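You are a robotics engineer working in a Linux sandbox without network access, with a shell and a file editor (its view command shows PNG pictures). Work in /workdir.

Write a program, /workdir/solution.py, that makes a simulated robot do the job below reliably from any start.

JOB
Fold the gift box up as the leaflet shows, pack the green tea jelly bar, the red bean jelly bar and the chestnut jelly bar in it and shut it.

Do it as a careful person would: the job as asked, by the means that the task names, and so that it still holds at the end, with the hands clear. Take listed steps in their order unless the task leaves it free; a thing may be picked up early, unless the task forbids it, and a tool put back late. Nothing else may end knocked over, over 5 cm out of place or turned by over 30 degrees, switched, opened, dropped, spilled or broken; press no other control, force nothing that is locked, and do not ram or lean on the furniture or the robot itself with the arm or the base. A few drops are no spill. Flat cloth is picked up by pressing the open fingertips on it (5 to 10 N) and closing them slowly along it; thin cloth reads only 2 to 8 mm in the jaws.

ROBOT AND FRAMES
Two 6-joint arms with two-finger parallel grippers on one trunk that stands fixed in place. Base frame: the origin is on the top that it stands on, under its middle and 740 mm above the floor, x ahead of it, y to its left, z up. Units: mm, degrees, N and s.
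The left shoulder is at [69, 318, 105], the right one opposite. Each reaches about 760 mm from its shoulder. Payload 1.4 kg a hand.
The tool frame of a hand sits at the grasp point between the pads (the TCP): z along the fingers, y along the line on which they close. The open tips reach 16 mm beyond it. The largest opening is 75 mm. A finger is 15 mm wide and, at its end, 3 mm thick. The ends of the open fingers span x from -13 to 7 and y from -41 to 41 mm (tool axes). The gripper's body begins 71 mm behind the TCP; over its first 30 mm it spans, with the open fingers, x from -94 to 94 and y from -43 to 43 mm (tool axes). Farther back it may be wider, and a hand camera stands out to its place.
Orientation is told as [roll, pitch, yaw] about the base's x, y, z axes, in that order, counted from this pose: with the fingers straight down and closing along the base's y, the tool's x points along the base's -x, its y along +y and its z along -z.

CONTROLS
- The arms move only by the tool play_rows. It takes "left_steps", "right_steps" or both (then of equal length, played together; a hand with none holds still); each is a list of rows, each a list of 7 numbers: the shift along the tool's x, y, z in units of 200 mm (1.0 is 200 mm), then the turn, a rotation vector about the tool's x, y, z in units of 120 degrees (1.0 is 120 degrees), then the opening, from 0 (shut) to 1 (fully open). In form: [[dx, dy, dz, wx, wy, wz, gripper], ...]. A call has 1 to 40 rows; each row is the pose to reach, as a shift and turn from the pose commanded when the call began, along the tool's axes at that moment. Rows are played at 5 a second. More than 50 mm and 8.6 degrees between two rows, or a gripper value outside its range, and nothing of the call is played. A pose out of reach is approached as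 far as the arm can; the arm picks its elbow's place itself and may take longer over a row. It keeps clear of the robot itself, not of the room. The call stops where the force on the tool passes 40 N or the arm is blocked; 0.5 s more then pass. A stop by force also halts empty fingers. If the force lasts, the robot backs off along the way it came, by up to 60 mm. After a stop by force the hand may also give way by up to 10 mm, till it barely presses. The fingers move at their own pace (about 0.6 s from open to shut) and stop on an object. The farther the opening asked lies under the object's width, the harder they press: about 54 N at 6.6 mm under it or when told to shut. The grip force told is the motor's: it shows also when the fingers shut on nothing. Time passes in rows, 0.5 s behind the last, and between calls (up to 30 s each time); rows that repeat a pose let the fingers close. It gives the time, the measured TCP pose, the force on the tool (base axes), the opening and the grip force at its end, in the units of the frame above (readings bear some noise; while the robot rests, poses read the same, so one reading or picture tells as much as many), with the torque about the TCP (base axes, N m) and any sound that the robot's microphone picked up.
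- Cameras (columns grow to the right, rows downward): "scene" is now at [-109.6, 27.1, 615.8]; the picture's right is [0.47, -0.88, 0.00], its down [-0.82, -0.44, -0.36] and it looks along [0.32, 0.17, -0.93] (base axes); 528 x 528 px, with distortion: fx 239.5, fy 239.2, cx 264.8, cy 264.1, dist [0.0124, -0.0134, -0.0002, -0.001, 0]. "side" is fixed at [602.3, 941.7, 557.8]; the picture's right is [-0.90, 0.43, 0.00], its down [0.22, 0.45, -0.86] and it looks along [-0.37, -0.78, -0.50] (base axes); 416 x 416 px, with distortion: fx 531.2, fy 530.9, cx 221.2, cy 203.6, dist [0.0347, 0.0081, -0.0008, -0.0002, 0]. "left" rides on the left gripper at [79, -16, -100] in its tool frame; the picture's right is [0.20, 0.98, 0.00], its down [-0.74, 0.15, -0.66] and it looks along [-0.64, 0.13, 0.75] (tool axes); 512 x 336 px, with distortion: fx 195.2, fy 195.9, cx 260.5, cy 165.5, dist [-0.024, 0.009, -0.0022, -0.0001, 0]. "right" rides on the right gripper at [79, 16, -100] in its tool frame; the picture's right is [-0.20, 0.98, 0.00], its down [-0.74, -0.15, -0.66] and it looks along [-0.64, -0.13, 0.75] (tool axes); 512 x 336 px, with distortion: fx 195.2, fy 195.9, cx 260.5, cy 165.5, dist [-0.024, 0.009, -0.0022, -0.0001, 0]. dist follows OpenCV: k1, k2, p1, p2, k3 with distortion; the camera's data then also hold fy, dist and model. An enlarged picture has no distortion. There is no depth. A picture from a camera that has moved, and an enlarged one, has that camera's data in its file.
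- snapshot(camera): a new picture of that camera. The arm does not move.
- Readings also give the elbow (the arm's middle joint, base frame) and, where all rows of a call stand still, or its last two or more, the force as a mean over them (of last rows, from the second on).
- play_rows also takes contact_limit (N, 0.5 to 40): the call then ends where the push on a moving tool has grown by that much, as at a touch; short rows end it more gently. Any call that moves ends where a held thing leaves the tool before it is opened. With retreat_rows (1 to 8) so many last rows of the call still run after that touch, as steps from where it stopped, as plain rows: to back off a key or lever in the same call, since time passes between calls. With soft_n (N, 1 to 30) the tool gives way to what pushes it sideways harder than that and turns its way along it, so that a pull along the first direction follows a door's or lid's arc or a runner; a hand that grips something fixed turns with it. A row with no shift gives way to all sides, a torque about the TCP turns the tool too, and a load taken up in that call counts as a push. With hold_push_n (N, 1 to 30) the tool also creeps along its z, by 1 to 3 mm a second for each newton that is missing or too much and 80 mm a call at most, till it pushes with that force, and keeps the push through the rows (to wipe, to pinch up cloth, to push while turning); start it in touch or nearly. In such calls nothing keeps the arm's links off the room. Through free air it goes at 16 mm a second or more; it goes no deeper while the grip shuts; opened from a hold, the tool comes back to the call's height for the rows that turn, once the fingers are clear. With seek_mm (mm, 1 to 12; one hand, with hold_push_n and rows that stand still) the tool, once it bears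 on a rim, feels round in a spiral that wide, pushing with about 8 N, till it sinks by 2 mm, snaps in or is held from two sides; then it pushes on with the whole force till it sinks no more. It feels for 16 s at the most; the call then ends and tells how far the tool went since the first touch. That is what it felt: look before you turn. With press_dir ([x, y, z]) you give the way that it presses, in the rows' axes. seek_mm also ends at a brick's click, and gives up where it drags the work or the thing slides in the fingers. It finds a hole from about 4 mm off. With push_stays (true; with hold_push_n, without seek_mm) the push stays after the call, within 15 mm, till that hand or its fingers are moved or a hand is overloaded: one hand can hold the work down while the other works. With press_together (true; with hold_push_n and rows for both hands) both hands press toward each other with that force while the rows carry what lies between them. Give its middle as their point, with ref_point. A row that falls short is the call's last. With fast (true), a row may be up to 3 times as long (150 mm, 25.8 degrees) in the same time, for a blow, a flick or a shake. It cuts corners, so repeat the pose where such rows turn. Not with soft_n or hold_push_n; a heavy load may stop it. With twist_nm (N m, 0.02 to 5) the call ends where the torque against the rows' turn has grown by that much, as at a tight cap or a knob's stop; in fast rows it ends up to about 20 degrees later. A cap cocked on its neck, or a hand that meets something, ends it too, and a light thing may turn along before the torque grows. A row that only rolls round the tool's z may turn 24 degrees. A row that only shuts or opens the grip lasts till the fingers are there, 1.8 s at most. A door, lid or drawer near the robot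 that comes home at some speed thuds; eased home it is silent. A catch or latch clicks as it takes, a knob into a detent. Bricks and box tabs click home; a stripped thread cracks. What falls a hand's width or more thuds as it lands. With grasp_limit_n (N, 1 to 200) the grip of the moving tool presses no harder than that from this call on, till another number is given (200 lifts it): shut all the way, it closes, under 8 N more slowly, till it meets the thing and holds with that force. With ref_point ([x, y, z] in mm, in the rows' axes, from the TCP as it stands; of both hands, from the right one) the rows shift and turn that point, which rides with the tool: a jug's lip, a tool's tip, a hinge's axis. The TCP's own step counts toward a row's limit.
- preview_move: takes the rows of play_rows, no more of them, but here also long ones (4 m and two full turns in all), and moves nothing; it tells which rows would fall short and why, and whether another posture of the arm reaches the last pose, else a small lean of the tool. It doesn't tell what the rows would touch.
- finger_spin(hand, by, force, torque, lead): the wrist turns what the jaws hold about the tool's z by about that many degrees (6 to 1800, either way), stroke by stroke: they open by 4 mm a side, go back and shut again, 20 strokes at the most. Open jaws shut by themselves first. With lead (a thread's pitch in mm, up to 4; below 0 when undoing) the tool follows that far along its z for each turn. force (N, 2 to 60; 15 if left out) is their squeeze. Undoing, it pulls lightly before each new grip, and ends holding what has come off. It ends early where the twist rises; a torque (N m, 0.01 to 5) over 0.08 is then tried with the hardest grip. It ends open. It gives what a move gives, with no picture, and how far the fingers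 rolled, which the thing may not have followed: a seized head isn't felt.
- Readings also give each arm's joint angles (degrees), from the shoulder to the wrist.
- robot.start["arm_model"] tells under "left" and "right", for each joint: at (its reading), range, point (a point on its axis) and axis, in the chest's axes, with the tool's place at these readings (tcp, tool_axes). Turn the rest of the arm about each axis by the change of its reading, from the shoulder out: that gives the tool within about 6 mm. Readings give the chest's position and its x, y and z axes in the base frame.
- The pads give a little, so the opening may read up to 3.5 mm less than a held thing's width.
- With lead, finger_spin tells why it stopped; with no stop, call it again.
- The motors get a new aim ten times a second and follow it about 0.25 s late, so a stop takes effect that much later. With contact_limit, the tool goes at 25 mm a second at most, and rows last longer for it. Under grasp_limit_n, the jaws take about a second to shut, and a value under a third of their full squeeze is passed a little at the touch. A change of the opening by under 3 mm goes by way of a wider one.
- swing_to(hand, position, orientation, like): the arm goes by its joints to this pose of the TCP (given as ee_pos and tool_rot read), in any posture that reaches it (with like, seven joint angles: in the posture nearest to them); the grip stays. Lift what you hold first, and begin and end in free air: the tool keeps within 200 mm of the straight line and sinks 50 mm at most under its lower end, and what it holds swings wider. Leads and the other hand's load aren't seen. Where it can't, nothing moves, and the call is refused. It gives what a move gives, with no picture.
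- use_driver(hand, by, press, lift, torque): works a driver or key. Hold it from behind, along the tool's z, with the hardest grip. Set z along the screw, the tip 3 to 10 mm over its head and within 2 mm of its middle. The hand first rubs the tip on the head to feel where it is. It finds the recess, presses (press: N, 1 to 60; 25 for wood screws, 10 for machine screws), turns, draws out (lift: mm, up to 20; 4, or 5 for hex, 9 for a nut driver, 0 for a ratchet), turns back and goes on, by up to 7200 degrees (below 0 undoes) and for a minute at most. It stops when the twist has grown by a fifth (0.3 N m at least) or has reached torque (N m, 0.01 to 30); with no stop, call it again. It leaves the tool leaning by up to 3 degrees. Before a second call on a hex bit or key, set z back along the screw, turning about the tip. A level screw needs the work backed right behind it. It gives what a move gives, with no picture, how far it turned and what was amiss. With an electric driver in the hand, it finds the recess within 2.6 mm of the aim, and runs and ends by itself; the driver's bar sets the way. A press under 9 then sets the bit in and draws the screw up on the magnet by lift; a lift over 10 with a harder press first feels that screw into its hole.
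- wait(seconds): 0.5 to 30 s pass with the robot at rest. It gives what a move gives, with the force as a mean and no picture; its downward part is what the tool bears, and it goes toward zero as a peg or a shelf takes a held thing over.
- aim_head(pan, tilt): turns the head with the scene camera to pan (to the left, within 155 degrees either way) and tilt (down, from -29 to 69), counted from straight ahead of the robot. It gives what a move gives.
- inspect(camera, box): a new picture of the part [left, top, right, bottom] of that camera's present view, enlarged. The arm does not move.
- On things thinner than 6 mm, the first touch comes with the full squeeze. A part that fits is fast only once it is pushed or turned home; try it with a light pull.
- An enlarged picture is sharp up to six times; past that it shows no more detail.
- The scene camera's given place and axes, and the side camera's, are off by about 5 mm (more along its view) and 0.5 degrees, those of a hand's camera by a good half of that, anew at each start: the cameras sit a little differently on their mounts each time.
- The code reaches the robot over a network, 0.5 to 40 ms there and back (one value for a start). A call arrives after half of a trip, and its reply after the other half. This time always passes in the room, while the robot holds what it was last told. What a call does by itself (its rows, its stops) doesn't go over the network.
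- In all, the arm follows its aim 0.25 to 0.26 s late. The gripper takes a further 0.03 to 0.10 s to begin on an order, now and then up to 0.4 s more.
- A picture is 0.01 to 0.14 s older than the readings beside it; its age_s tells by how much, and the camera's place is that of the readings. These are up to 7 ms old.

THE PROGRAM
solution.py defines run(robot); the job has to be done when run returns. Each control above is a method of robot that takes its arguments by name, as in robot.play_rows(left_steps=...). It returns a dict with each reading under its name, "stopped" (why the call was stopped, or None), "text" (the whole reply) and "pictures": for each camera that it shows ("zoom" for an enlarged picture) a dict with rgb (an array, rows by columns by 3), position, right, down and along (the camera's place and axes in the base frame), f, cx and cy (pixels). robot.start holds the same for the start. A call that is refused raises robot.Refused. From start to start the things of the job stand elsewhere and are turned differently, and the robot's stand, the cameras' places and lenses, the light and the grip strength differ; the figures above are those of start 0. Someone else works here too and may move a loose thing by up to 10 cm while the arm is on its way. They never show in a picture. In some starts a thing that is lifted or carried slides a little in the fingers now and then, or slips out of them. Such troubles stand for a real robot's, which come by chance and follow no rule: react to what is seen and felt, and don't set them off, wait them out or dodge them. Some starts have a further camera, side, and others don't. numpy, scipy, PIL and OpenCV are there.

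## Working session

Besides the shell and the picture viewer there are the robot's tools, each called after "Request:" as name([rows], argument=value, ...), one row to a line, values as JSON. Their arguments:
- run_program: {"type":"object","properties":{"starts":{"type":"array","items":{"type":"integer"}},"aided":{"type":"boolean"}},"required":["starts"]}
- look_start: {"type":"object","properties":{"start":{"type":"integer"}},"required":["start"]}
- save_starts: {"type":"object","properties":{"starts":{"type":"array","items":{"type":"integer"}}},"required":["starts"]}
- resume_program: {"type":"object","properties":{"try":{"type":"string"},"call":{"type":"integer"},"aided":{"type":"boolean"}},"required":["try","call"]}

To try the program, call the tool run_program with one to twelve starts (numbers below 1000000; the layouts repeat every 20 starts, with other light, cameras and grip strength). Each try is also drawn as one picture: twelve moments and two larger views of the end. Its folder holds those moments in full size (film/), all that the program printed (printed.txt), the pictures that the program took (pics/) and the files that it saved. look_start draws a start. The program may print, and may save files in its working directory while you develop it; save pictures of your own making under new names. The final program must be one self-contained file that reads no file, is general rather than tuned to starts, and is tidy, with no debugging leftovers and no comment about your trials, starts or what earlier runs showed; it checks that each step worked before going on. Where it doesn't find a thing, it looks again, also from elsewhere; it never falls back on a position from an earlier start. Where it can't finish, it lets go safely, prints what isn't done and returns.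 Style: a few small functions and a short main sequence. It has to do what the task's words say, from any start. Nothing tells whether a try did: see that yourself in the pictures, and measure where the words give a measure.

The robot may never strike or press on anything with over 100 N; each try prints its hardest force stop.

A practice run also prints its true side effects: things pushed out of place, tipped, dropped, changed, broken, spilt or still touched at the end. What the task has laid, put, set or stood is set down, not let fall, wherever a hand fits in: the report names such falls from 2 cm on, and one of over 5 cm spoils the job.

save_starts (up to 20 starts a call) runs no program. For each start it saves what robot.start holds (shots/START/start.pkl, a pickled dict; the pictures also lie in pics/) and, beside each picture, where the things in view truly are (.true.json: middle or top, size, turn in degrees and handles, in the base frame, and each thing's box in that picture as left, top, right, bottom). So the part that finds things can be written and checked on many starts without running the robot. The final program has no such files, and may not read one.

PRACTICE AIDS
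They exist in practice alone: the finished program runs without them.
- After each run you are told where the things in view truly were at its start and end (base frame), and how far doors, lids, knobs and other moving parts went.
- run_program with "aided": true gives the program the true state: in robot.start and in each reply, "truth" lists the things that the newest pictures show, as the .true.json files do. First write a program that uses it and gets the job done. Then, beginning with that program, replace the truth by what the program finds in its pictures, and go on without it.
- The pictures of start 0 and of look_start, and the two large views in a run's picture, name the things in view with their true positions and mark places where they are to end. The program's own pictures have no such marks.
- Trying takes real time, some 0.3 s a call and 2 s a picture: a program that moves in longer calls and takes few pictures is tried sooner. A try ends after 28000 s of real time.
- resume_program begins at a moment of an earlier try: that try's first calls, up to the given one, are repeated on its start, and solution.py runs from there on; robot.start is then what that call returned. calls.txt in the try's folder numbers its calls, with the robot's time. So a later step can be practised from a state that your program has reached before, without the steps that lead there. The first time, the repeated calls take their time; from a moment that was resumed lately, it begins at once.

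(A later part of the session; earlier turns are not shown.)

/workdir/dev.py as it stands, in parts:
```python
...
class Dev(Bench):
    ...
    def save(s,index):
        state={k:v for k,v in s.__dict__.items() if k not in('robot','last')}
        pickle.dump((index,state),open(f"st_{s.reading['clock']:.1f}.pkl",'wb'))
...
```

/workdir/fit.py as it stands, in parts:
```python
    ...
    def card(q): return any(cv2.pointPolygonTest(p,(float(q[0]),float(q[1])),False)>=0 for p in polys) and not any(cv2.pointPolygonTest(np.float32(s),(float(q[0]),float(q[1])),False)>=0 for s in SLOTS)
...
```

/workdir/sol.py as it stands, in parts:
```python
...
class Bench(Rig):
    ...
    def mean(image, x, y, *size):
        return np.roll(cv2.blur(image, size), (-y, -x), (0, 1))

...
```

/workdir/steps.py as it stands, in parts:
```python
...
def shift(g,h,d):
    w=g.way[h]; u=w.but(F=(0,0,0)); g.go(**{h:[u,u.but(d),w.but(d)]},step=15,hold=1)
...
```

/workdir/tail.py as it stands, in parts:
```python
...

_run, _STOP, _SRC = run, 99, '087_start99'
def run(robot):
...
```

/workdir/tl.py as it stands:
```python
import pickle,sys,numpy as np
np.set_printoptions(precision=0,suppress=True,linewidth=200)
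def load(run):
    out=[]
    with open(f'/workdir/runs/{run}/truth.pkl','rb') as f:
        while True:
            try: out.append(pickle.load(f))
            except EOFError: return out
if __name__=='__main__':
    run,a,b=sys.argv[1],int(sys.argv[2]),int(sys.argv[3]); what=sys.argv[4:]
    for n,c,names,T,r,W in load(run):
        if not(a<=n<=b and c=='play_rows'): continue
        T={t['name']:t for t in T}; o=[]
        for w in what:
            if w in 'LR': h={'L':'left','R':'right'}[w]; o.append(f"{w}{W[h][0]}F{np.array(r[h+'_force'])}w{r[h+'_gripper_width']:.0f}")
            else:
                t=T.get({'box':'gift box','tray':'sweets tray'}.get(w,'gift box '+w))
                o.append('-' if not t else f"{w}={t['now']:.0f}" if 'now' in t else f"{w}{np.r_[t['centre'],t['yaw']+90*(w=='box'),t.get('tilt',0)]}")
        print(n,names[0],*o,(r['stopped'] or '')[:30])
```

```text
truly, at the start (base frame, mm): gift box middle [191.0, 112.0, 1.0], turned 107.0 degrees; green tea jelly bar middle [71.0, 489.0, 13.0], turned -77.0 degrees; gift box inside top [187.0, 111.0, 2.0], turned 107.0 degrees; red bean jelly bar middle [141.0, 501.0, 13.0], turned -84.0 degrees; chestnut jelly bar middle [212.0, 513.0, 13.0], turned -78.0 degrees; gift box right front ear middle [233.0, 249.0, 1.0], turned to -0.0 degrees (shut 90.0, open 0.0); gift box front wall middle [269.0, 136.0, 1.0], turned to 0.0 degrees (shut 90.0, open 0.0); gift box right outer wall middle [155.0, 229.0, 1.0], turned to 0.0 degrees (shut 90.0, open 0.0); gift box right wall top middle [147.0, 256.0, 1.0], turned to 0.0 degrees (shut 90.0, open 0.0); gift box right inner wall middle [139.0, 283.0, 1.0], turned to 0.0 degrees (shut 90.0, open 0.0); gift box left inner wall middle [244.0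, -58.0, 1.0], turned to 0.0 degrees (shut 90.0, open 0.0); gift box left front ear middle [303.0, 24.0, 1.0], turned to -0.0 degrees (shut 90.0, open 0.0); gift box left wall top middle [236.0, -31.0, 1.0], turned to 0.0 degrees (shut 90.0, open 0.0); sweets tray middle [141.0, 501.0, 6.0], turned -80.0 degrees; gift box right back ear middle [80.0, 201.0, 1.0], turned to 0.0 degrees (shut 90.0, open 0.0); gift box left outer wall middle [227.0, -4.0, 1.0], turned to -0.0 degrees (shut 90.0, open 0.0)
truly, at the end (base frame, mm): gift box middle [260.0, -41.0, 1.0], turned -91.0 degrees; green tea jelly bar middle [271.0, -88.0, 11.0], turned 179.0 degrees; gift box inside top [264.0, -41.0, 2.0], turned -91.0 degrees; red bean jelly bar middle [265.0, -51.0, 11.0], turned -180.0 degrees; chestnut jelly bar middle [268.0, -10.0, 11.0], turned -179.0 degrees; gift box right wall top middle [259.0, -134.0, 53.0], turned to 89.5 degrees (shut 90.0, open 0.0); gift box right back ear middle [291.0, -135.0, 26.0], turned to 89.5 degrees (shut 90.0, open 0.0); gift box right outer wall middle [259.0, -137.0, 27.0], turned to 89.5 degrees (shut 90.0, open 0.0); gift box right inner wall middle [259.0, -131.0, 28.0], turned to 89.7 degrees (shut 90.0, open 0.0); gift box right lid wing middle [259.0, -127.0, 35.0], turned to 94.0 degrees (shut 90.0, open 0.0); gift box right front ear middle [228.0, -134.0, 25.0], turned to 89.5 degrees (shut 90.0, open 0.0); gift box left wall top middle [261.0, 53.0, 53.0], turned to 88.1 degrees (shut 90.0, open 0.0); gift box left outer wall middle [261.0, 55.0, 27.0], turned to 89.5 degrees (shut 90.0, open 0.0); gift box left back ear middle [293.0, 53.0, 26.0], turned to 89.5 degrees (shut 90.0, open 0.0); gift box left inner wall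 middle [261.0, 50.0, 28.0], turned to 91.1 degrees (shut 90.0, open 0.0); gift box left lid wing middle [260.0, 46.0, 35.0], turned to 94.1 degrees (shut 90.0, open 0.0)
truly, parts that move: gift box right front ear turns from 90 (shut) to 0 (open) degrees: -0 at the start, -10.5 to 152.6 on the way, 89.5 at the end; gift box front wall turns from 90 (shut) to 0 (open) degrees: 0 at the start, 0 to 142.8 on the way, 90.1 at the end; gift box right outer wall turns from 90 (shut) to 0 (open) degrees: 0 at the start, 0 to 90.5 on the way, 89.5 at the end; gift box right wall top turns from 90 (shut) to 0 (open) degrees: 0 at the start, -0.1 to 103.3 on the way, 89.5 at the end; gift box right inner wall turns from 90 (shut) to 0 (open) degrees: 0 at the start, -0.1 to 108.9 on the way, 89.7 at the end; gift box left inner wall turns from 90 (shut) to 0 (open) degrees: 0 at the start, 0 to 97.2 on the way, 91.1 at the end; gift box left front ear turns from 90 (shut) to 0 (open) degrees: -0 at the start, -10.5 to 150.7 on the way, 89.5 at the end; gift box left wall top turns from 90 (shut) to 0 (open) degrees: 0 at the start, -0.7 to 100.8 on the way, 88.1 at the end
The box is folded, packed and shut.

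start 96: the program ran to its end; ended at 852 s after 362 calls; force stops 0; side effects: none; picture: runs/090_start96/film.png
truly, at the start (base frame, mm): gift box middle [207.0, 135.0, 1.0], turned 80.0 degrees; green tea jelly bar middle [205.0, 420.0, 13.0], turned -7.0 degrees; gift box inside top [203.0, 136.0, 2.0], turned 80.0 degrees; red bean jelly bar middle [218.0, 491.0, 13.0], turned -14.0 degrees; chestnut jelly bar middle [230.0, 562.0, 13.0], turned -8.0 degrees; sweets tray middle [218.0, 491.0, 6.0], turned -10.0 degrees; gift box right inner wall middle [238.0, 310.0, 1.0], turned to 0.0 degrees (shut 90.0, open 0.0); gift box left front ear middle [266.0, 5.0, 1.0], turned to -0.0 degrees (shut 90.0, open 0.0); gift box left inner wall middle [176.0, -40.0, 1.0], turned to 0.0 degrees (shut 90.0, open 0.0); gift box right lid wing middle [63.0, 269.0, 1.0], turned to 0.0 degrees (shut 90.0, open 0.0); gift box right back ear middle [149.0, 265.0, 1.0], turned to 0.0 degrees (shut 90.0, open 0.0); gift box right wall top middle [233.0, 283.0, 1.0], turned to 0.0 degrees (shut 90.0, open 0.0); gift box left wall top middle [181.0, -13.0, 1.0], turned to 0.0 degrees (shut 90.0, open 0.0); gift box right outer wall middle [228.0, 255.0, 1.0], turned to 0.0 degrees (shut 90.0, open 0.0); gift box left outer wall middle [186.0, 15.0, 1.0], turned to -0.0 degrees (shut 90.0, open 0.0); gift box right front ear middle [307.0, 237.0, 1.0], turned to -0.0 degrees (shut 90.0, open 0.0)
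truly, at the end (base frame, mm): gift box middle [258.0, -34.0, 1.0], turned -92.0 degrees; green tea jelly bar middle [268.0, -79.0, 11.0], turned -3.0 degrees; gift box inside top [262.0, -35.0, 2.0], turned -92.0 degrees; red bean jelly bar middle [267.0, -39.0, 11.0], turned -2.0 degrees; chestnut jelly bar middle [270.0, 5.0, 11.0], turned -2.0 degrees; gift box right wall top middle [255.0, -128.0, 53.0], turned to 88.5 degrees (shut 90.0, open 0.0); gift box right back ear middle [286.0, -129.0, 25.0], turned to 89.5 degrees (shut 90.0, open 0.0); gift box right outer wall middle [255.0, -130.0, 27.0], turned to 89.5 degrees (shut 90.0, open 0.0); gift box right inner wall middle [255.0, -125.0, 28.0], turned to 90.7 degrees (shut 90.0, open 0.0); gift box right lid wing middle [254.0, -121.0, 35.0], turned to 93.9 degrees (shut 90.0, open 0.0); gift box right front ear middle [223.0, -127.0, 26.0], turned to 89.5 degrees (shut 90.0, open 0.0); gift box left wall top middle [261.0, 59.0, 53.0], turned to 88.0 degrees (shut 90.0, open 0.0); gift box left outer wall middle [261.0, 62.0, 27.0], turned to 89.5 degrees (shut 90.0, open 0.0); gift box left back ear middle [293.0, 58.0, 25.0], turned to 89.5 degrees (shut 90.0, open 0.0); gift box left inner wall middle [261.0, 56.0, 28.0], turned to 91.2 degrees (shut 90.0, open 0.0); gift box left lid wing middle [260.0, 52.0, 35.0], turned to 93.7 degrees (shut 90.0, open 0.0)
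truly, parts that move: gift box right inner wall turns from 90 (shut) to 0 (open) degrees: 0 at the start, 0 to 99.1 on the way, 90.7 at the end; gift box left front ear turns from 90 (shut) to 0 (open) degrees: -0 at the start, -14.3 to 153.3 on the way, 89.5 at the end; gift box left inner wall turns from 90 (shut) to 0 (open) degrees: 0 at the start, 0 to 105.5 on the way, 91.2 at the end; gift box right lid wing turns from 90 (shut) to 0 (open) degrees: 0 at the start, 0 to 172 on the way, 93.9 at the end; gift box right back ear turns from 90 (shut) to 0 (open) degrees: 0 at the start, -27.6 to 145.9 on the way, 89.5 at the end; gift box right wall top turns from 90 (shut) to 0 (open) degrees: 0 at the start, 0 to 103.5 on the way, 88.5 at the end; gift box left wall top turns from 90 (shut) to 0 (open) degrees: 0 at the start, -0.9 to 99.8 on the way, 88 at the end; gift box right outer wall turns from 90 (shut) to 0 (open) degrees: 0 at the start, 0 to 90.5 on the way, 89.5 at the end
The box is folded, packed and shut.

start 97: the program ran to its end; ended at 881 s after 386 calls; force stops 0; side effects: none; picture: runs/090_start97/film.png
truly, at the start (base frame, mm): gift box middle [204.0, 113.0, 1.0], turned 92.0 degrees; green tea jelly bar middle [214.0, 406.0, 13.0], turned 10.0 degrees; gift box inside top [200.0, 113.0, 2.0], turned 92.0 degrees; red bean jelly bar middle [206.0, 477.0, 13.0], turned 3.0 degrees; chestnut jelly bar middle [198.0, 549.0, 13.0], turned 9.0 degrees; sweets tray middle [206.0, 477.0, 6.0], turned 7.0 degrees; gift box left inner wall middle [210.0, -65.0, 1.0], turned to 0.0 degrees (shut 90.0, open 0.0); gift box left front ear middle [288.0, -2.0, 1.0], turned to -0.0 degrees (shut 90.0, open 0.0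); gift box left wall top middle [209.0, -37.0, 1.0], turned to 0.0 degrees (shut 90.0, open 0.0); gift box right inner wall middle [198.0, 291.0, 1.0], turned to 0.0 degrees (shut 90.0, open 0.0); gift box left outer wall middle [208.0, -9.0, 1.0], turned to -0.0 degrees (shut 90.0, open 0.0); gift box right wall top middle [199.0, 264.0, 1.0], turned to 0.0 degrees (shut 90.0, open 0.0); gift box right outer wall middle [200.0, 235.0, 1.0], turned to 0.0 degrees (shut 90.0, open 0.0); gift box left back ear middle [127.0, -7.0, 1.0], turned to 0.0 degrees (shut 90.0, open 0.0); gift box right front ear middle [280.0, 234.0, 1.0], turned to -0.0 degrees (shut 90.0, open 0.0); gift box right back ear middle [119.0, 228.0, 1.0], turned to 0.0 degrees (shut 90.0, open 0.0)
truly, at the end (base frame, mm): gift box middle [256.0, -32.0, 1.0], turned -89.0 degrees; green tea jelly bar middle [265.0, -74.0, 11.0], turned 0.0 degrees; gift box inside top [260.0, -32.0, 2.0], turned -89.0 degrees; red bean jelly bar middle [264.0, -30.0, 11.0], turned 0.0 degrees; chestnut jelly bar middle [265.0, 13.0, 11.0], turned 0.0 degrees; gift box right wall top middle [256.0, -126.0, 53.0], turned to 88.7 degrees (shut 90.0, open 0.0); gift box right back ear middle [288.0, -125.0, 25.0], turned to 89.5 degrees (shut 90.0, open 0.0); gift box right outer wall middle [256.0, -128.0, 27.0], turned to 89.5 degrees (shut 90.0, open 0.0); gift box right inner wall middle [256.0, -123.0, 28.0], turned to 90.5 degrees (shut 90.0, open 0.0); gift box right lid wing middle [255.0, -118.0, 34.0], turned to 93.9 degrees (shut 90.0, open 0.0); gift box right front ear middle [225.0, -126.0, 26.0], turned to 89.5 degrees (shut 90.0, open 0.0); gift box left wall top middle [255.0, 62.0, 53.0], turned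 to 88.7 degrees (shut 90.0, open 0.0); gift box left back ear middle [286.0, 62.0, 25.0], turned to 89.5 degrees (shut 90.0, open 0.0); gift box left outer wall middle [255.0, 64.0, 27.0], turned to 89.5 degrees (shut 90.0, open 0.0); gift box left inner wall middle [255.0, 59.0, 28.0], turned to 90.5 degrees (shut 90.0, open 0.0); gift box left lid wing middle [254.0, 54.0, 34.0], turned to 93.1 degrees (shut 90.0, open 0.0)
truly, parts that move: gift box left inner wall turns from 90 (shut) to 0 (open) degrees: 0 at the start, 0 to 106.2 on the way, 90.5 at the end; gift box left front ear turns from 90 (shut) to 0 (open) degrees: -0 at the start, -12.4 to 149.1 on the way, 89.5 at the end; gift box left wall top turns from 90 (shut) to 0 (open) degrees: 0 at the start, -0.7 to 100.7 on the way, 88.7 at the end; gift box right inner wall turns from 90 (shut) to 0 (open) degrees: 0 at the start, -0.1 to 105.2 on the way, 90.5 at the end; gift box left outer wall turns from 90 (shut) to 0 (open) degrees: -0 at the start, -0.6 to 90.5 on the way, 89.5 at the end; gift box right wall top turns from 90 (shut) to 0 (open) degrees: 0 at the start, -0.1 to 100.5 on the way, 88.7 at the end; gift box right outer wall turns from 90 (shut) to 0 (open) degrees: 0 at the start, 0 to 90.5 on the way, 89.5 at the end; gift box left back ear turns from 90 (shut) to 0 (open) degrees: 0 at the start, -25.8 to 150.6 on the way, 89.5 at the end
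The red bean bar is looked for again: stopped in row 12 (left hand): the held thing left the tool; the commanded pose is now the measured one
The box is folded, packed and shut.

start 98: the program ran to its end; ended at 869 s after 378 calls; force stops 0; side effects: none; picture: runs/090_start98/film.png
truly, at the start (base frame, mm): gift box middle [179.0, 59.0, 1.0], turned 63.0 degrees; green tea jelly bar middle [177.0, 435.0, 13.0], turned 5.0 degrees; gift box inside top [175.0, 61.0, 2.0], turned 63.0 degrees; red bean jelly bar middle [175.0, 507.0, 13.0], turned -2.0 degrees; chestnut jelly bar middle [172.0, 578.0, 13.0], turned 4.0 degrees; gift box right inner wall middle [260.0, 218.0, 1.0], turned to 0.0 degrees (shut 90.0, open 0.0); gift box right wall top middle [247.0, 193.0, 1.0], turned to 0.0 degrees (shut 90.0, open 0.0); gift box right front ear middle [304.0, 127.0, 1.0], turned to -0.0 degrees (shut 90.0, open 0.0); gift box right outer wall middle [234.0, 168.0, 1.0], turned to 0.0 degrees (shut 90.0, open 0.0); gift box right back ear middle [161.0, 201.0, 1.0], turned to 0.0 degrees (shut 90.0, open 0.0); gift box left front ear middle [197.0, -82.0, 1.0], turned to -0.0 degrees (shut 90.0, open 0.0); sweets tray middle [175.0, 507.0, 6.0], turned 2.0 degrees; gift box front wall middle [252.0, 22.0, 1.0], turned to 0.0 degrees (shut 90.0, open 0.0); gift box right lid wing middle [80.0, 229.0, 1.0], turned to 0.0 degrees (shut 90.0, open 0.0); gift box back wall middle [106.0, 96.0, 1.0], turned to -0.0 degrees (shut 90.0, open 0.0); gift box left inner wall middle [98.0, -100.0, 1.0], turned to 0.0 degrees (shut 90.0, open 0.0)
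truly, at the end (base frame, mm): gift box middle [263.0, -38.0, 1.0], turned -91.0 degrees; green tea jelly bar middle [273.0, -82.0, 11.0], turned -1.0 degrees; gift box inside top [267.0, -38.0, 2.0], turned -91.0 degrees; red bean jelly bar middle [272.0, -40.0, 11.0], turned -1.0 degrees; chestnut jelly bar middle [271.0, 2.0, 11.0], turned -1.0 degrees; gift box right wall top middle [262.0, -132.0, 53.0], turned to 89.8 degrees (shut 90.0, open 0.0); gift box right outer wall middle [262.0, -134.0, 27.0], turned to 89.5 degrees (shut 90.0, open 0.0); gift box right inner wall middle [262.0, -129.0, 28.0], turned to 89.4 degrees (shut 90.0, open 0.0); gift box right lid wing middle [261.0, -124.0, 33.0], turned to 94.1 degrees (shut 90.0, open 0.0); gift box right front ear middle [230.0, -131.0, 26.0], turned to 89.5 degrees (shut 90.0, open 0.0); gift box left wall top middle [265.0, 56.0, 53.0], turned to 90.0 degrees (shut 90.0, open 0.0); gift box left outer wall middle [265.0, 58.0, 27.0], turned to 89.5 degrees (shut 90.0, open 0.0); gift box left back ear middle [296.0, 55.0, 25.0], turned to 89.5 degrees (shut 90.0, open 0.0); gift box left inner wall middle [265.0, 53.0, 28.0], turned to 89.2 degrees (shut 90.0, open 0.0); gift box left lid wing middle [263.0, 48.0, 33.0], turned to 93.9 degrees (shut 90.0, open 0.0); gift box lid middle [264.0, -38.0, 52.0], turned to 90.2 degrees (shut 90.0, open 0.0)
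truly, parts that move: gift box right inner wall turns from 90 (shut) to 0 (open) degrees: 0 at the start, 0 to 104.8 on the way, 89.4 at the end; gift box right wall top turns from 90 (shut) to 0 (open) degrees: 0 at the start, 0 to 103.2 on the way, 89.8 at the end; gift box right front ear turns from 90 (shut) to 0 (open) degrees: -0 at the start, -17.5 to 153.5 on the way, 89.5 at the end; gift box right outer wall turns from 90 (shut) to 0 (open) degrees: 0 at the start, 0 to 90.5 on the way, 89.5 at the end; gift box right back ear turns from 90 (shut) to 0 (open) degrees: 0 at the start, -25.2 to 144.2 on the way, 89.5 at the end; gift box left front ear turns from 90 (shut) to 0 (open) degrees: -0 at the start, -17.5 to 148.5 on the way, 89.5 at the end; gift box front wall turns from 90 (shut) to 0 (open) degrees: 0 at the start, 0 to 145.4 on the way, 89.5 at the end; gift box right lid wing turns from 90 (shut) to 0 (open) degrees: 0 at the start, 0 to 172 on the way, 94.1 at the end
The box is folded, packed and shut.

start 159: the program ran to its end; ended at 935 s after 416 calls; force stops 0; side effects: none; picture: runs/090_start159/film.png
truly, at the start (base frame, mm): gift box middle [151.0, -131.0, 1.0], turned 104.0 degrees; green tea jelly bar middle [192.0, 168.0, 13.0], turned 97.0 degrees; gift box inside top [147.0, -132.0, 2.0], turned 104.0 degrees; red bean jelly bar middle [120.0, 162.0, 13.0], turned 90.0 degrees; chestnut jelly bar middle [49.0, 157.0, 13.0], turned 96.0 degrees; gift box left front ear middle [257.0, -227.0, 1.0], turned to -0.0 degrees (shut 90.0, open 0.0); gift box left inner wall middle [194.0, -304.0, 1.0], turned to 0.0 degrees (shut 90.0, open 0.0); gift box left wall top middle [187.0, -277.0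, 1.0], turned to 0.0 degrees (shut 90.0, open 0.0); gift box left outer wall middle [180.0, -250.0, 1.0], turned to -0.0 degrees (shut 90.0, open 0.0); gift box front wall middle [230.0, -112.0, 1.0], turned to 0.0 degrees (shut 90.0, open 0.0); gift box left back ear middle [101.0, -265.0, 1.0], turned to 0.0 degrees (shut 90.0, open 0.0); sweets tray middle [120.0, 162.0, 6.0], turned 94.0 degrees; gift box right front ear middle [201.0, 2.0, 1.0], turned to -0.0 degrees (shut 90.0, open 0.0); gift box back wall middle [71.0, -151.0, 1.0], turned to -0.0 degrees (shut 90.0, open 0.0); gift box left lid wing middle [16.0, -275.0, 1.0], turned to 0.0 degrees (shut 90.0, open 0.0); gift box right inner wall middle [108.0, 41.0, 1.0], turned to 0.0 degrees (shut 90.0, open 0.0)
truly, at the end (base frame, mm): gift box middle [207.0, -29.0, 1.0], turned -77.0 degrees; green tea jelly bar middle [227.0, -71.0, 11.0], turned -167.0 degrees; gift box inside top [211.0, -28.0, 2.0], turned -77.0 degrees; red bean jelly bar middle [215.0, -30.0, 11.0], turned -167.0 degrees; chestnut jelly bar middle [209.0, 12.0, 11.0], turned -167.0 degrees; gift box right wall top middle [228.0, -120.0, 53.0], turned to 88.0 degrees (shut 90.0, open 0.0); gift box right back ear middle [259.0, -113.0, 25.0], turned to 89.5 degrees (shut 90.0, open 0.0); gift box right outer wall middle [229.0, -123.0, 27.0], turned to 89.5 degrees (shut 90.0, open 0.0); gift box right inner wall middle [228.0, -118.0, 28.0], turned to 91.2 degrees (shut 90.0, open 0.0); gift box right lid wing middle [225.0, -113.0, 35.0], turned to 93.9 degrees (shut 90.0, open 0.0); gift box right front ear middle [197.0, -127.0, 26.0], turned to 89.5 degrees (shut 90.0, open 0.0); gift box left back ear middle [217.0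, 69.0, 25.0], turned to 89.5 degrees (shut 90.0, open 0.0); sweets tray middle [125.0, 164.0, 6.0], turned 94.0 degrees; gift box left wall top middle [186.0, 62.0, 53.0], turned to 87.8 degrees (shut 90.0, open 0.0); gift box left outer wall middle [186.0, 65.0, 27.0], turned to 89.5 degrees (shut 90.0, open 0.0); gift box left inner wall middle [187.0, 60.0, 28.0], turned to 91.4 degrees (shut 90.0, open 0.0)
truly, parts that move: gift box left front ear turns from 90 (shut) to 0 (open) degrees: -0 at the start, -14.6 to 147.1 on the way, 89.5 at the end; gift box left inner wall turns from 90 (shut) to 0 (open) degrees: 0 at the start, -0.1 to 105.3 on the way, 91.4 at the end; gift box left wall top turns from 90 (shut) to 0 (open) degrees: 0 at the start, -0.7 to 98.2 on the way, 87.8 at the end; gift box left outer wall turns from 90 (shut) to 0 (open) degrees: -0 at the start, -0.6 to 90.5 on the way, 89.5 at the end; gift box front wall turns from 90 (shut) to 0 (open) degrees: 0 at the start, 0 to 144.8 on the way, 88.5 at the end; gift box left back ear turns from 90 (shut) to 0 (open) degrees: 0 at the start, -27.6 to 151.8 on the way, 89.5 at the end; gift box right front ear turns from 90 (shut) to 0 (open) degrees: -0 at the start, -14.6 to 157.5 on the way, 89.5 at the end; gift box back wall turns from 90 (shut) to 0 (open) degrees: -0 at the start, -0.1 to 152 on the way, 90.4 at the end
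The red bean bar is looked for again: stopped in row 3 (left hand): the held thing left the tool; the commanded pose is now the measured one
The box is folded, packed and shut.
```

```bash
cd /workdir; ls runs/090_start90/pics | head -80 | tr '\n' ' '; cat viz.py; python3 - <<'E'
from PIL import Image; import glob
fs=sorted(glob.glob('/workdir/runs/090_start90/pics/*right.png'))[:8]+sorted(glob.glob('/workdir/runs/090_start90/pics/*left.png'))[:4]
W=Image.new('RGB',(4*384,3*252))
for i,f in enumerate(fs): W.paste(Image.open(f).resize((384,252)),(i%4*384,i//4*252))
W.save('/workdir/tmp/a.png'); print(fs)
E
cat runs/090_start90/pics/$(ls runs/090_start90/pics | grep right.json | head -1)
```

```text
000_left.json 000_left.png 000_right.json 000_right.png 000_scene.json 000_scene.png 000_side.json 000_side.png 002_scene.json 002_scene.png 004_zoom.json 004_zoom.png 005_zoom.json 005_zoom.png 008_zoom.json 008_zoom.png 010_zoom.json 010_zoom.png 013_left.json 013_left.png 015_left.json 015_left.png 017_left.json 017_left.png 020_left.json 020_left.png 022_left.json 022_left.png 025_left.json 025_left.png 027_left.json 027_left.png 030_left.json 030_left.png 034_right.json 034_right.png 036_right.json 036_right.png 038_right.json 038_right.png 041_right.json 041_right.png 043_right.json 043_right.png 046_right.json 046_right.png 048_right.json 048_right.png 051_right.json 051_right.png 059_left.json 059_left.png 060_right.json 060_right.png 062_zoom.json 062_zoom.png 064_zoom.json 064_zoom.png 065_zoom.json 065_zoom.png 068_zoom.json 068_zoom.png 071_zoom.json 071_zoom.png 073_left.json 073_left.png 076_left.json 076_left.png 078_left.json 078_left.png 081_left.json 081_left.png 083_left.json 083_left.png 085_left.json 085_left.png 088_left.json 088_left.png 090_left.json 090_left.png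 import numpy as np, json, cv2, sys, glob
from PIL import Image
def load(p):
    c=json.load(open(p.replace('.png','.json'))); c['rgb']=np.array(Image.open(p).convert('RGB')); return c
def project(c,P):
    P=np.asarray(P,float)-np.array(c['position'])
    x=P@np.array(c['right']); y=P@np.array(c['down']); z=P@np.array(c['along'])
    x=x/z;y=y/z
    if 'dist' in c:
        k1,k2,p1,p2,k3=c['dist']; r=x*x+y*y; k=1+k1*r+k2*r*r+k3*r**3
        x,y=x*k+2*p1*x*y+p2*(r+2*x*x),y*k+p1*(r+2*y*y)+2*p2*x*y
    return np.stack([c['f']*x+c['cx'],c.get('fy',c['f'])*y+c['cy']],-1)
def tile(paths,out,cols=3,h=528):
    ims=[np.array(Image.open(p).convert('RGB')) if isinstance(p,str) else p for p in paths]
    ims=[cv2.resize(i,(int(i.shape[1]*h/i.shape[0]),h),interpolation=cv2.INTER_AREA if i.shape[0]>h else cv2.INTER_CUBIC) for i in ims]
    for i,p in zip(ims,paths):
        if isinstance(p,str): cv2.putText(i,p.split('/')[-1][:-4],(4,16),0,0.5,(255,255,0),1)
    rows=[np.hstack(ims[i:i+cols]) for i in range(0,len(ims),cols)]
    W=max(r.shape[1] for r in rows)
    Image.fromarray(np.vstack([np.pad(r,((0,0),(0,W-r.shape[1]),(0,0))) for r in rows])).save(out)
if __name__=='__main__':
    d=sorted(glob.glob('runs/*'))[-1] if sys.argv[1]=='last' else glob.glob('runs/'+sys.argv[1]+'*')[0]
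    cols=int(sys.argv[2]); h=int(sys.argv[3])
    ps=[p for p in sorted(glob.glob(d+'/pics/*.png')) if '/000_' not in p]
    if len(sys.argv)>4: ps=eval('ps['+sys.argv[4]+']')
    print(d,len(ps)); tile(ps,'tmp/a.png',cols,h)
def overlay(c,polys,k=2,col=(255,0,255)):
    im=cv2.resize(c['rgb'],None,fx=k,fy=k,interpolation=cv2.INTER_CUBIC)
    for P in polys:
        Q=np.vstack([np.linspace(P[i],P[(i+1)%len(P)],6) for i in range(len(P))])
        if (((Q-c['position'])@np.array(c['along']))<10).any(): continue
        cv2.polylines(im,[np.int32((project(c,Q)*k+(k-1)/2)*16)],True,col,1,cv2.LINE_AA,4)
    return im
['/workdir/runs/090_start90/pics/000_right.png', '/workdir/runs/090_start90/pics/034_right.png', '/workdir/runs/090_start90/pics/036_right.png', '/workdir/runs/090_start90/pics/038_right.png', '/workdir/runs/090_start90/pics/041_right.png', '/workdir/runs/090_start90/pics/043_right.png', '/workdir/runs/090_start90/pics/046_right.png', '/workdir/runs/090_start90/pics/048_right.png', '/workdir/runs/090_start90/pics/000_left.png', '/workdir/runs/090_start90/pics/013_left.png', '/workdir/runs/090_start90/pics/015_left.png', '/workdir/runs/090_start90/pics/017_left.png']
{"position": [323.4, -281.6, 219.6], "right": [0.1931, 0.9812, 0.0029], "down": [0.7575, -0.151, 0.6351], "along": [0.6235, -0.1205, -0.7724], "f": 195.2, "cx": 260.5, "cy": 165.5, "fy": 195.9, "dist": [-0.024, 0.009, -0.0022, -0.0001, 0], "model": "radial", "age_s": 0.016}
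```

View /workdir/tmp/a.png

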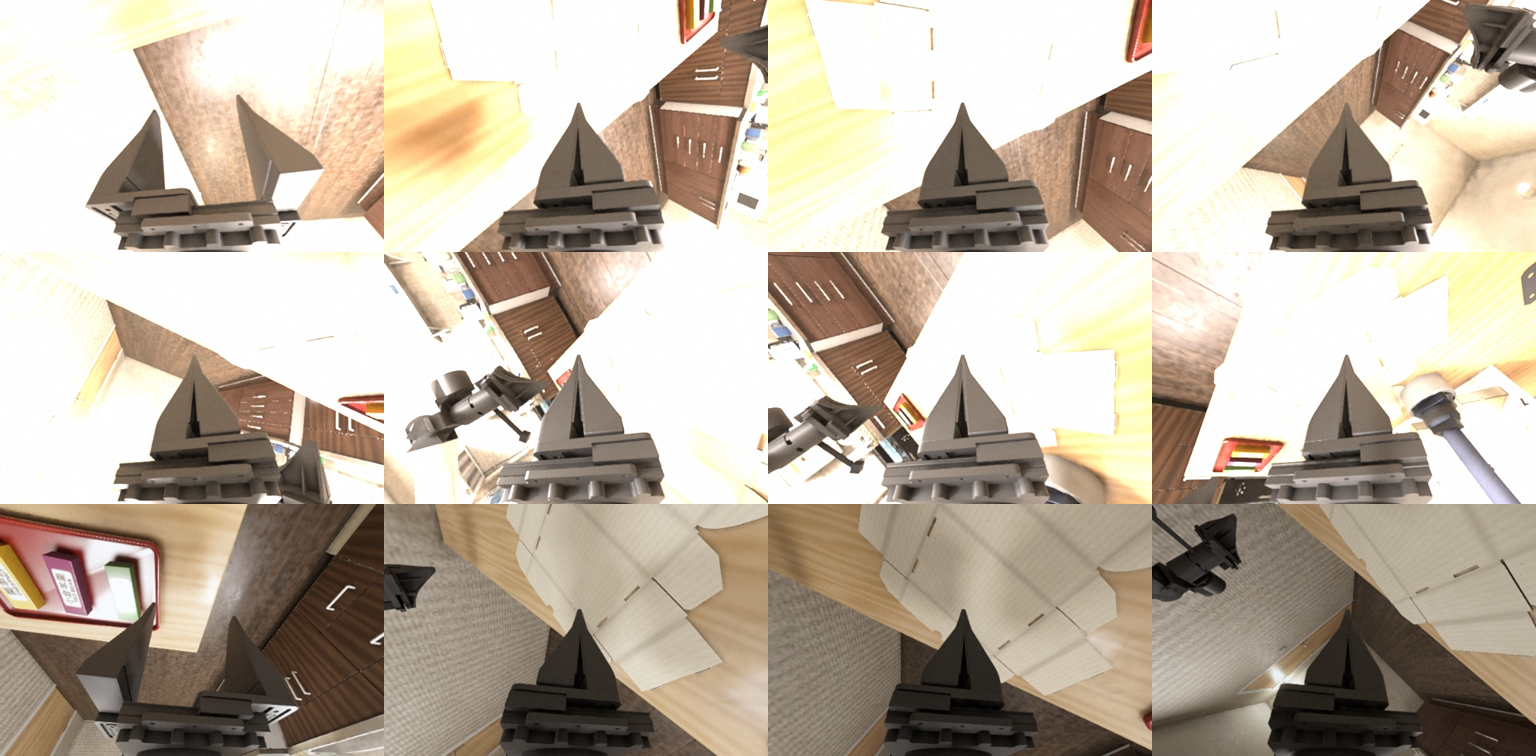

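```bash
cd /workdir; ls shots | tr '\n' ' '; cat > expo.py <<'E'
from PIL import Image; import glob,numpy as np,re
seen={}
for d in sorted(glob.glob('runs/*'))+sorted(glob.glob('shots/*')):
    s=int(re.findall(r'\d+',d)[-1])
    if s in seen and seen[s][2]: continue
    out=[]; sat=[]
    for h in ('left','right'):
        fs=sorted(glob.glob(f'{d}/pics/*{h}.png'))
        if not fs: break
        im=np.array(Image.open(fs[0]).convert('RGB')); out.append(int(im[-42:-11,170:-170].mean()))
        if len(fs)>8: sat.append(round(np.mean([(np.array(Image.open(f).convert('RGB')).min(axis=2)>248).mean() for f in fs[1:9]]),2))
    if len(out)==2: seen[s]=(s,out,sat)
print(len(seen)); print(*[f'{s}:{o[0]},{o[1]}'+(f'{[float(x) for x in t]}' if t and max(t)>0.02 else '') for s,o,t in sorted(seen.values())])
E
python3 expo.py
```

```text
0 1 10 11 12 13 14 15 16 17 18 19 2 3 4 5 6 7 8 9 72
0:36,26 1:49,27 2:62,33 3:39,26 4:41,35 5:35,31 6:44,33 7:40,27 8:57,39 9:50,35 10:36,31 11:48,35 12:41,31 13:46,38 14:53,43 15:51,27 16:20,28 17:40,52 18:38,30 19:66,47 20:34,32 22:47,33 25:32,31 27:46,34 41:42,34 42:67,37 43:59,36 44:45,34 45:35,31 46:60,35 47:31,20 48:52,31 49:57,40 50:33,29 51:56,31 53:41,40 54:54,34 56:26,34 59:54,36 60:47,38 61:49,34 62:50,32 63:42,43 64:40,29 65:30,31 66:50,32 67:29,41 68:47,32 69:44,33 70:38,39 71:45,30 72:50,29 73:27,27 74:53,38 75:49,33 76:30,49 77:35,42 78:53,30 79:47,32 90:47,105[0.0, 0.44] 91:38,32 92:46,34 93:35,26 94:47,32 95:49,36 96:31,32 97:43,30 98:45,28 99:56,33 119:59,41 139:47,56 159:74,39
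```

Request:
save_starts(starts=[1010,1030,1050,1070,1090,1110,1130,1150,1170,1190,1001,1002,1003,1004,1005,1006,1007,1008,1009,1011])

```text
shots/1010: start.pkl, pics/000_scene.true.json, pics/000_right.true.json, pics/000_left.true.json, pics/000_side.true.json
shots/1030: start.pkl, pics/000_scene.true.json, pics/000_right.true.json, pics/000_left.true.json, pics/000_side.true.json
shots/1050: start.pkl, pics/000_scene.true.json, pics/000_right.true.json, pics/000_left.true.json, pics/000_side.true.json
shots/1070: start.pkl, pics/000_scene.true.json, pics/000_right.true.json, pics/000_left.true.json, pics/000_side.true.json
shots/1090: start.pkl, pics/000_scene.true.json, pics/000_right.true.json, pics/000_left.true.json, pics/000_side.true.json
shots/1110: start.pkl, pics/000_scene.true.json, pics/000_right.true.json, pics/000_left.true.json, pics/000_side.true.json
shots/1130: start.pkl, pics/000_scene.true.json, pics/000_right.true.json, pics/000_left.true.json, pics/000_side.true.json
shots/1150: start.pkl, pics/000_scene.true.json, pics/000_right.true.json, pics/000_left.true.json, pics/000_side.true.json
shots/1170: start.pkl, pics/000_scene.true.json, pics/000_right.true.json, pics/000_left.true.json, pics/000_side.true.json
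shots/1190: start.pkl, pics/000_scene.true.json, pics/000_right.true.json, pics/000_left.true.json, pics/000_side.true.json
shots/1001: start.pkl, pics/000_scene.true.json, pics/000_right.true.json, pics/000_left.true.json, pics/000_side.true.json
shots/1002: start.pkl, pics/000_scene.true.json, pics/000_right.true.json, pics/000_left.true.json, pics/000_side.true.json
shots/1003: start.pkl, pics/000_scene.true.json, pics/000_right.true.json, pics/000_left.true.json, pics/000_side.true.json
shots/1004: start.pkl, pics/000_scene.true.json, pics/000_right.true.json, pics/000_left.true.json, pics/000_side.true.json
shots/1005: start.pkl, pics/000_scene.true.json, pics/000_right.true.json, pics/000_left.true.json, pics/000_side.true.json
shots/1006: start.pkl, pics/000_scene.true.json, pics/000_right.true.json, pics/000_left.true.json, pics/000_side.true.json
shots/1007: start.pkl, pics/000_scene.true.json, pics/000_right.true.json, pics/000_left.true.json, pics/000_side.true.json
shots/1008: start.pkl, pics/000_scene.true.json, pics/000_right.true.json, pics/000_left.true.json, pics/000_side.true.json
shots/1009: start.pkl, pics/000_scene.true.json, pics/000_right.true.json, pics/000_left.true.json, pics/000_side.true.json
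shots/1011: start.pkl, pics/000_scene.true.json, pics/000_right.true.json, pics/000_left.true.json, pics/000_side.true.json
```

Request:
save_starts(starts=[1012,1013,1014,1015,1016,1017,1018,1019,1020,1021,1022,1023,1024,1025,1026,1027,1028,1029,1031,1032])

```text
shots/1012: start.pkl, pics/000_scene.true.json, pics/000_right.true.json, pics/000_left.true.json, pics/000_side.true.json
shots/1013: start.pkl, pics/000_scene.true.json, pics/000_right.true.json, pics/000_left.true.json, pics/000_side.true.json
shots/1014: start.pkl, pics/000_scene.true.json, pics/000_right.true.json, pics/000_left.true.json, pics/000_side.true.json
shots/1015: start.pkl, pics/000_scene.true.json, pics/000_right.true.json, pics/000_left.true.json, pics/000_side.true.json
shots/1016: start.pkl, pics/000_scene.true.json, pics/000_right.true.json, pics/000_left.true.json, pics/000_side.true.json
shots/1017: start.pkl, pics/000_scene.true.json, pics/000_right.true.json, pics/000_left.true.json, pics/000_side.true.json
shots/1018: start.pkl, pics/000_scene.true.json, pics/000_right.true.json, pics/000_left.true.json, pics/000_side.true.json
shots/1019: start.pkl, pics/000_scene.true.json, pics/000_right.true.json, pics/000_left.true.json, pics/000_side.true.json
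shots/1020: start.pkl, pics/000_scene.true.json, pics/000_right.true.json, pics/000_left.true.json, pics/000_side.true.json
shots/1021: start.pkl, pics/000_scene.true.json, pics/000_right.true.json, pics/000_left.true.json, pics/000_side.true.json
shots/1022: start.pkl, pics/000_scene.true.json, pics/000_right.true.json, pics/000_left.true.json, pics/000_side.true.json
shots/1023: start.pkl, pics/000_scene.true.json, pics/000_right.true.json, pics/000_left.true.json, pics/000_side.true.json
shots/1024: start.pkl, pics/000_scene.true.json, pics/000_right.true.json, pics/000_left.true.json, pics/000_side.true.json
shots/1025: start.pkl, pics/000_scene.true.json, pics/000_right.true.json, pics/000_left.true.json, pics/000_side.true.json
shots/1026: start.pkl, pics/000_scene.true.json, pics/000_right.true.json, pics/000_left.true.json, pics/000_side.true.json
shots/1027: start.pkl, pics/000_scene.true.json, pics/000_right.true.json, pics/000_left.true.json, pics/000_side.true.json
shots/1028: start.pkl, pics/000_scene.true.json, pics/000_right.true.json, pics/000_left.true.json, pics/000_side.true.json
shots/1029: start.pkl, pics/000_scene.true.json, pics/000_right.true.json, pics/000_left.true.json, pics/000_side.true.json
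shots/1031: start.pkl, pics/000_scene.true.json, pics/000_right.true.json, pics/000_left.true.json, pics/000_side.true.json
shots/1032: start.pkl, pics/000_scene.true.json, pics/000_right.true.json, pics/000_left.true.json, pics/000_side.true.json
```

```bash
cd /workdir; python3 - <<'E'
from PIL import Image; import glob,numpy as np,re
out=[]
for d in sorted(glob.glob('shots/1???'))+['runs/090_start90','runs/090_start159','runs/087_start139']:
    r=[]
    for h in ('left','right','scene'):
        im=np.array(Image.open(f'{d}/pics/000_{h}.png').convert('RGB')); r.append(f"{int(im[-42:-11,170:-170].mean())}" if h!='scene' else f'{(im.min(axis=2)>248).mean():.2f}')
    out.append(re.findall(r'\d+',d)[-1]+':'+','.join(r))
print(*out)
E
cat runs/090_start90/calls.txt | sed -n '30,56p' | tr '\n' ';'; ls runs/090_start90; python3 -c "
import pickle; d=pickle.load(open('shots/1010/start.pkl','rb')); print(d.keys())"
```

```text
1001:64,33,0.02 1002:54,33,0.00 1003:43,22,0.00 1004:57,26,0.00 1005:55,37,0.01 1006:56,32,0.00 1007:37,41,0.00 1008:45,30,0.00 1009:59,38,0.00 1010:43,32,0.00 1011:47,27,0.00 1012:67,39,0.00 1013:26,32,0.00 1014:44,32,0.00 1015:57,36,0.00 1016:26,31,0.00 1017:38,43,0.00 1018:50,40,0.00 1019:51,29,0.00 1020:48,39,0.00 1021:50,41,0.00 1022:43,33,0.00 1023:53,38,0.00 1024:57,34,0.00 1025:46,38,0.00 1026:55,35,0.00 1027:34,32,0.00 1028:43,34,0.00 1029:60,29,0.00 1030:34,28,0.00 1031:44,35,0.00 1032:48,31,0.00 1050:44,43,0.00 1070:37,25,0.00 1090:32,27,0.00 1110:52,40,0.00 1130:42,25,0.00 1150:31,30,0.00 1170:27,32,0.00 1190:41,33,0.00 90:47,105,0.00 159:74,39,0.00 139:47,56,0.00
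30 47.2 s snapshot;31 49.6 s play_rows;32 49.6 s snapshot;33 52.5 s play_rows;34 52.6 s snapshot;35 56.3 s play_rows;36 56.3 s snapshot;37 57.9 s play_rows;38 57.9 s snapshot;39 60.3 s play_rows;40 60.3 s snapshot;41 63.3 s play_rows;42 63.3 s snapshot;43 66.3 s play_rows;44 77.0 s play_rows;45 77.8 s play_rows;46 79.1 s play_rows;47 79.8 s play_rows;48 82.0 s play_rows;49 82.0 s snapshot;50 82.0 s snapshot;51 82.1 s inspect;52 85.8 s play_rows;53 85.8 s inspect;54 88.5 s inspect;55 90.5 s play_rows;56 90.5 s inspect;calls.txt
film
film.png
pics
printed.txt
solution.py
dict_keys(['stopped', 'text', 'clock', 'left_ee_pos', 'left_tool_rot', 'left_force', 'left_moment', 'left_gripper_width', 'left_grip_force', 'left_joint angles', 'left_elbow', 'right_ee_pos', 'right_tool_rot', 'right_force', 'right_moment', 'right_gripper_width', 'right_grip_force', 'right_joint angles', 'right_elbow', 'chest position', 'chest axes', 'head pan, tilt', 'pictures', 'arm_model'])
```

```bash
cd /workdir; for r in 086_start72 086_start75 086_start79 087_start99 087_start119 087_start139; do echo $r; python3 tl.py $r 140 210 box "right outer wall" "left outer wall" | grep raise_side | cut -d' ' -f1,3- | tr -s ' ' | awk 'NR%5<4 && NR%5>0' | tr '\n' '|'; echo; done; cat >> tail.py <<'E'

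_fe = fit_errors
def fit_errors(arm, card, sights):
    n = _fe(arm, card, sights); print(' cal', arm.offsets.round(1), arm.shift.round(), n)
    _pickle.dump(({**vars(arm)}, (card.x, card.y, card.yaw), sights), open(f'cal{int(arm.joint_points[0,1]>0)}.pkl', 'wb')); return n
STEPS = STEPS[:_STOP]
E
sed -i "s/run, 99, '087_start99'/run, 11, '087_start99'/" tail.py; cat sol.py tail.py > solution.py; python3 -c "import solution"
```

```text
086_start72
166 box[270. -2. 14. 1. 8.] right outer wall=0 left outer wall=8 |167 box[270. -2. 14. 1. 8.] right outer wall=0 left outer wall=8 |168 box[270. -3. 1. 1. 0.] right outer wall=16 left outer wall=1 |188 box[272. -5. 15. 0. 9.] right outer wall=90 left outer wall=1 |189 box[272. -6. 15. 1. 9.] right outer wall=90 left outer wall=1 |190 box[272. -4. 2. 1. 1.] right outer wall=90 left outer wall=14 |
086_start75
155 box[272. -7. 15. -1. 8.] right outer wall=1 left outer wall=7 |156 box[272. -7. 15. -1. 8.] right outer wall=1 left outer wall=7 |157 box[273. -6. 1. -1. 0.] right outer wall=15 left outer wall=1 |181 box[270. -7. 15. -1. 8.] right outer wall=90 left outer wall=1 |182 box[270. -7. 14. -1. 8.] right outer wall=90 left outer wall=1 |183 box[272. -6. 1. -1. 0.] right outer wall=90 left outer wall=15 |
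086_start79
163 box[251. -8. 16. 9. 9.] right outer wall=0 left outer wall=9 |164 box[251. -8. 16. 9. 9.] right outer wall=0 left outer wall=9 |165 box[251. -9. 2. 9. 1.] right outer wall=14 left outer wall=1 |187 box[248. -9. 17. -10. 9.] right outer wall=90 left outer wall=1 |188 box[248. -9. 17. -10. 9.] right outer wall=90 left outer wall=1 |189 box[249. -8. 3. -10. 1.] right outer wall=90 left outer wall=13 |
087_start99
163 box[250. 0. 15. 8. 9.] right outer wall=0 left outer wall=8 |164 box[250. 0. 15. 8. 9.] right outer wall=0 left outer wall=9 |165 box[250. -2. 2. 8. 0.] right outer wall=14 left outer wall=1 |187 box[246. -1. 17. -10. 9.] right outer wall=90 left outer wall=1 |188 box[246. -1. 17. -10. 9.] right outer wall=90 left outer wall=1 |189 box[246. 0. 2. -10. 1.] right outer wall=90 left outer wall=13 |
087_start119
166 box[246. -3. 16. 9. 9.] right outer wall=0 left outer wall=9 |167 box[246. -3. 16. 9. 9.] right outer wall=0 left outer wall=9 |168 box[247. -4. 2. 9. 1.] right outer wall=14 left outer wall=1 |190 box[247. -3. 17. -8. 9.] right outer wall=90 left outer wall=1 |191 box[247. -3. 17. -8. 9.] right outer wall=90 left outer wall=1 |192 box[248. -2. 3. -9. 1.] right outer wall=90 left outer wall=14 |
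087_start139
163 box[243. -7. 15. 9. 8.] right outer wall=0 left outer wall=8 |164 box[243. -7. 15. 9. 8.] right outer wall=0 left outer wall=8 |165 box[244. -7. 2. 9. 0.] right outer wall=15 left outer wall=1 |187 box[247. -9. 16. -9. 9.] right outer wall=90 left outer wall=1 |188 box[247. -9. 16. -9. 9.] right outer wall=90 left outer wall=1 |189 box[247. -9. 2. -9. 1.] right outer wall=90 left outer wall=13 |
```

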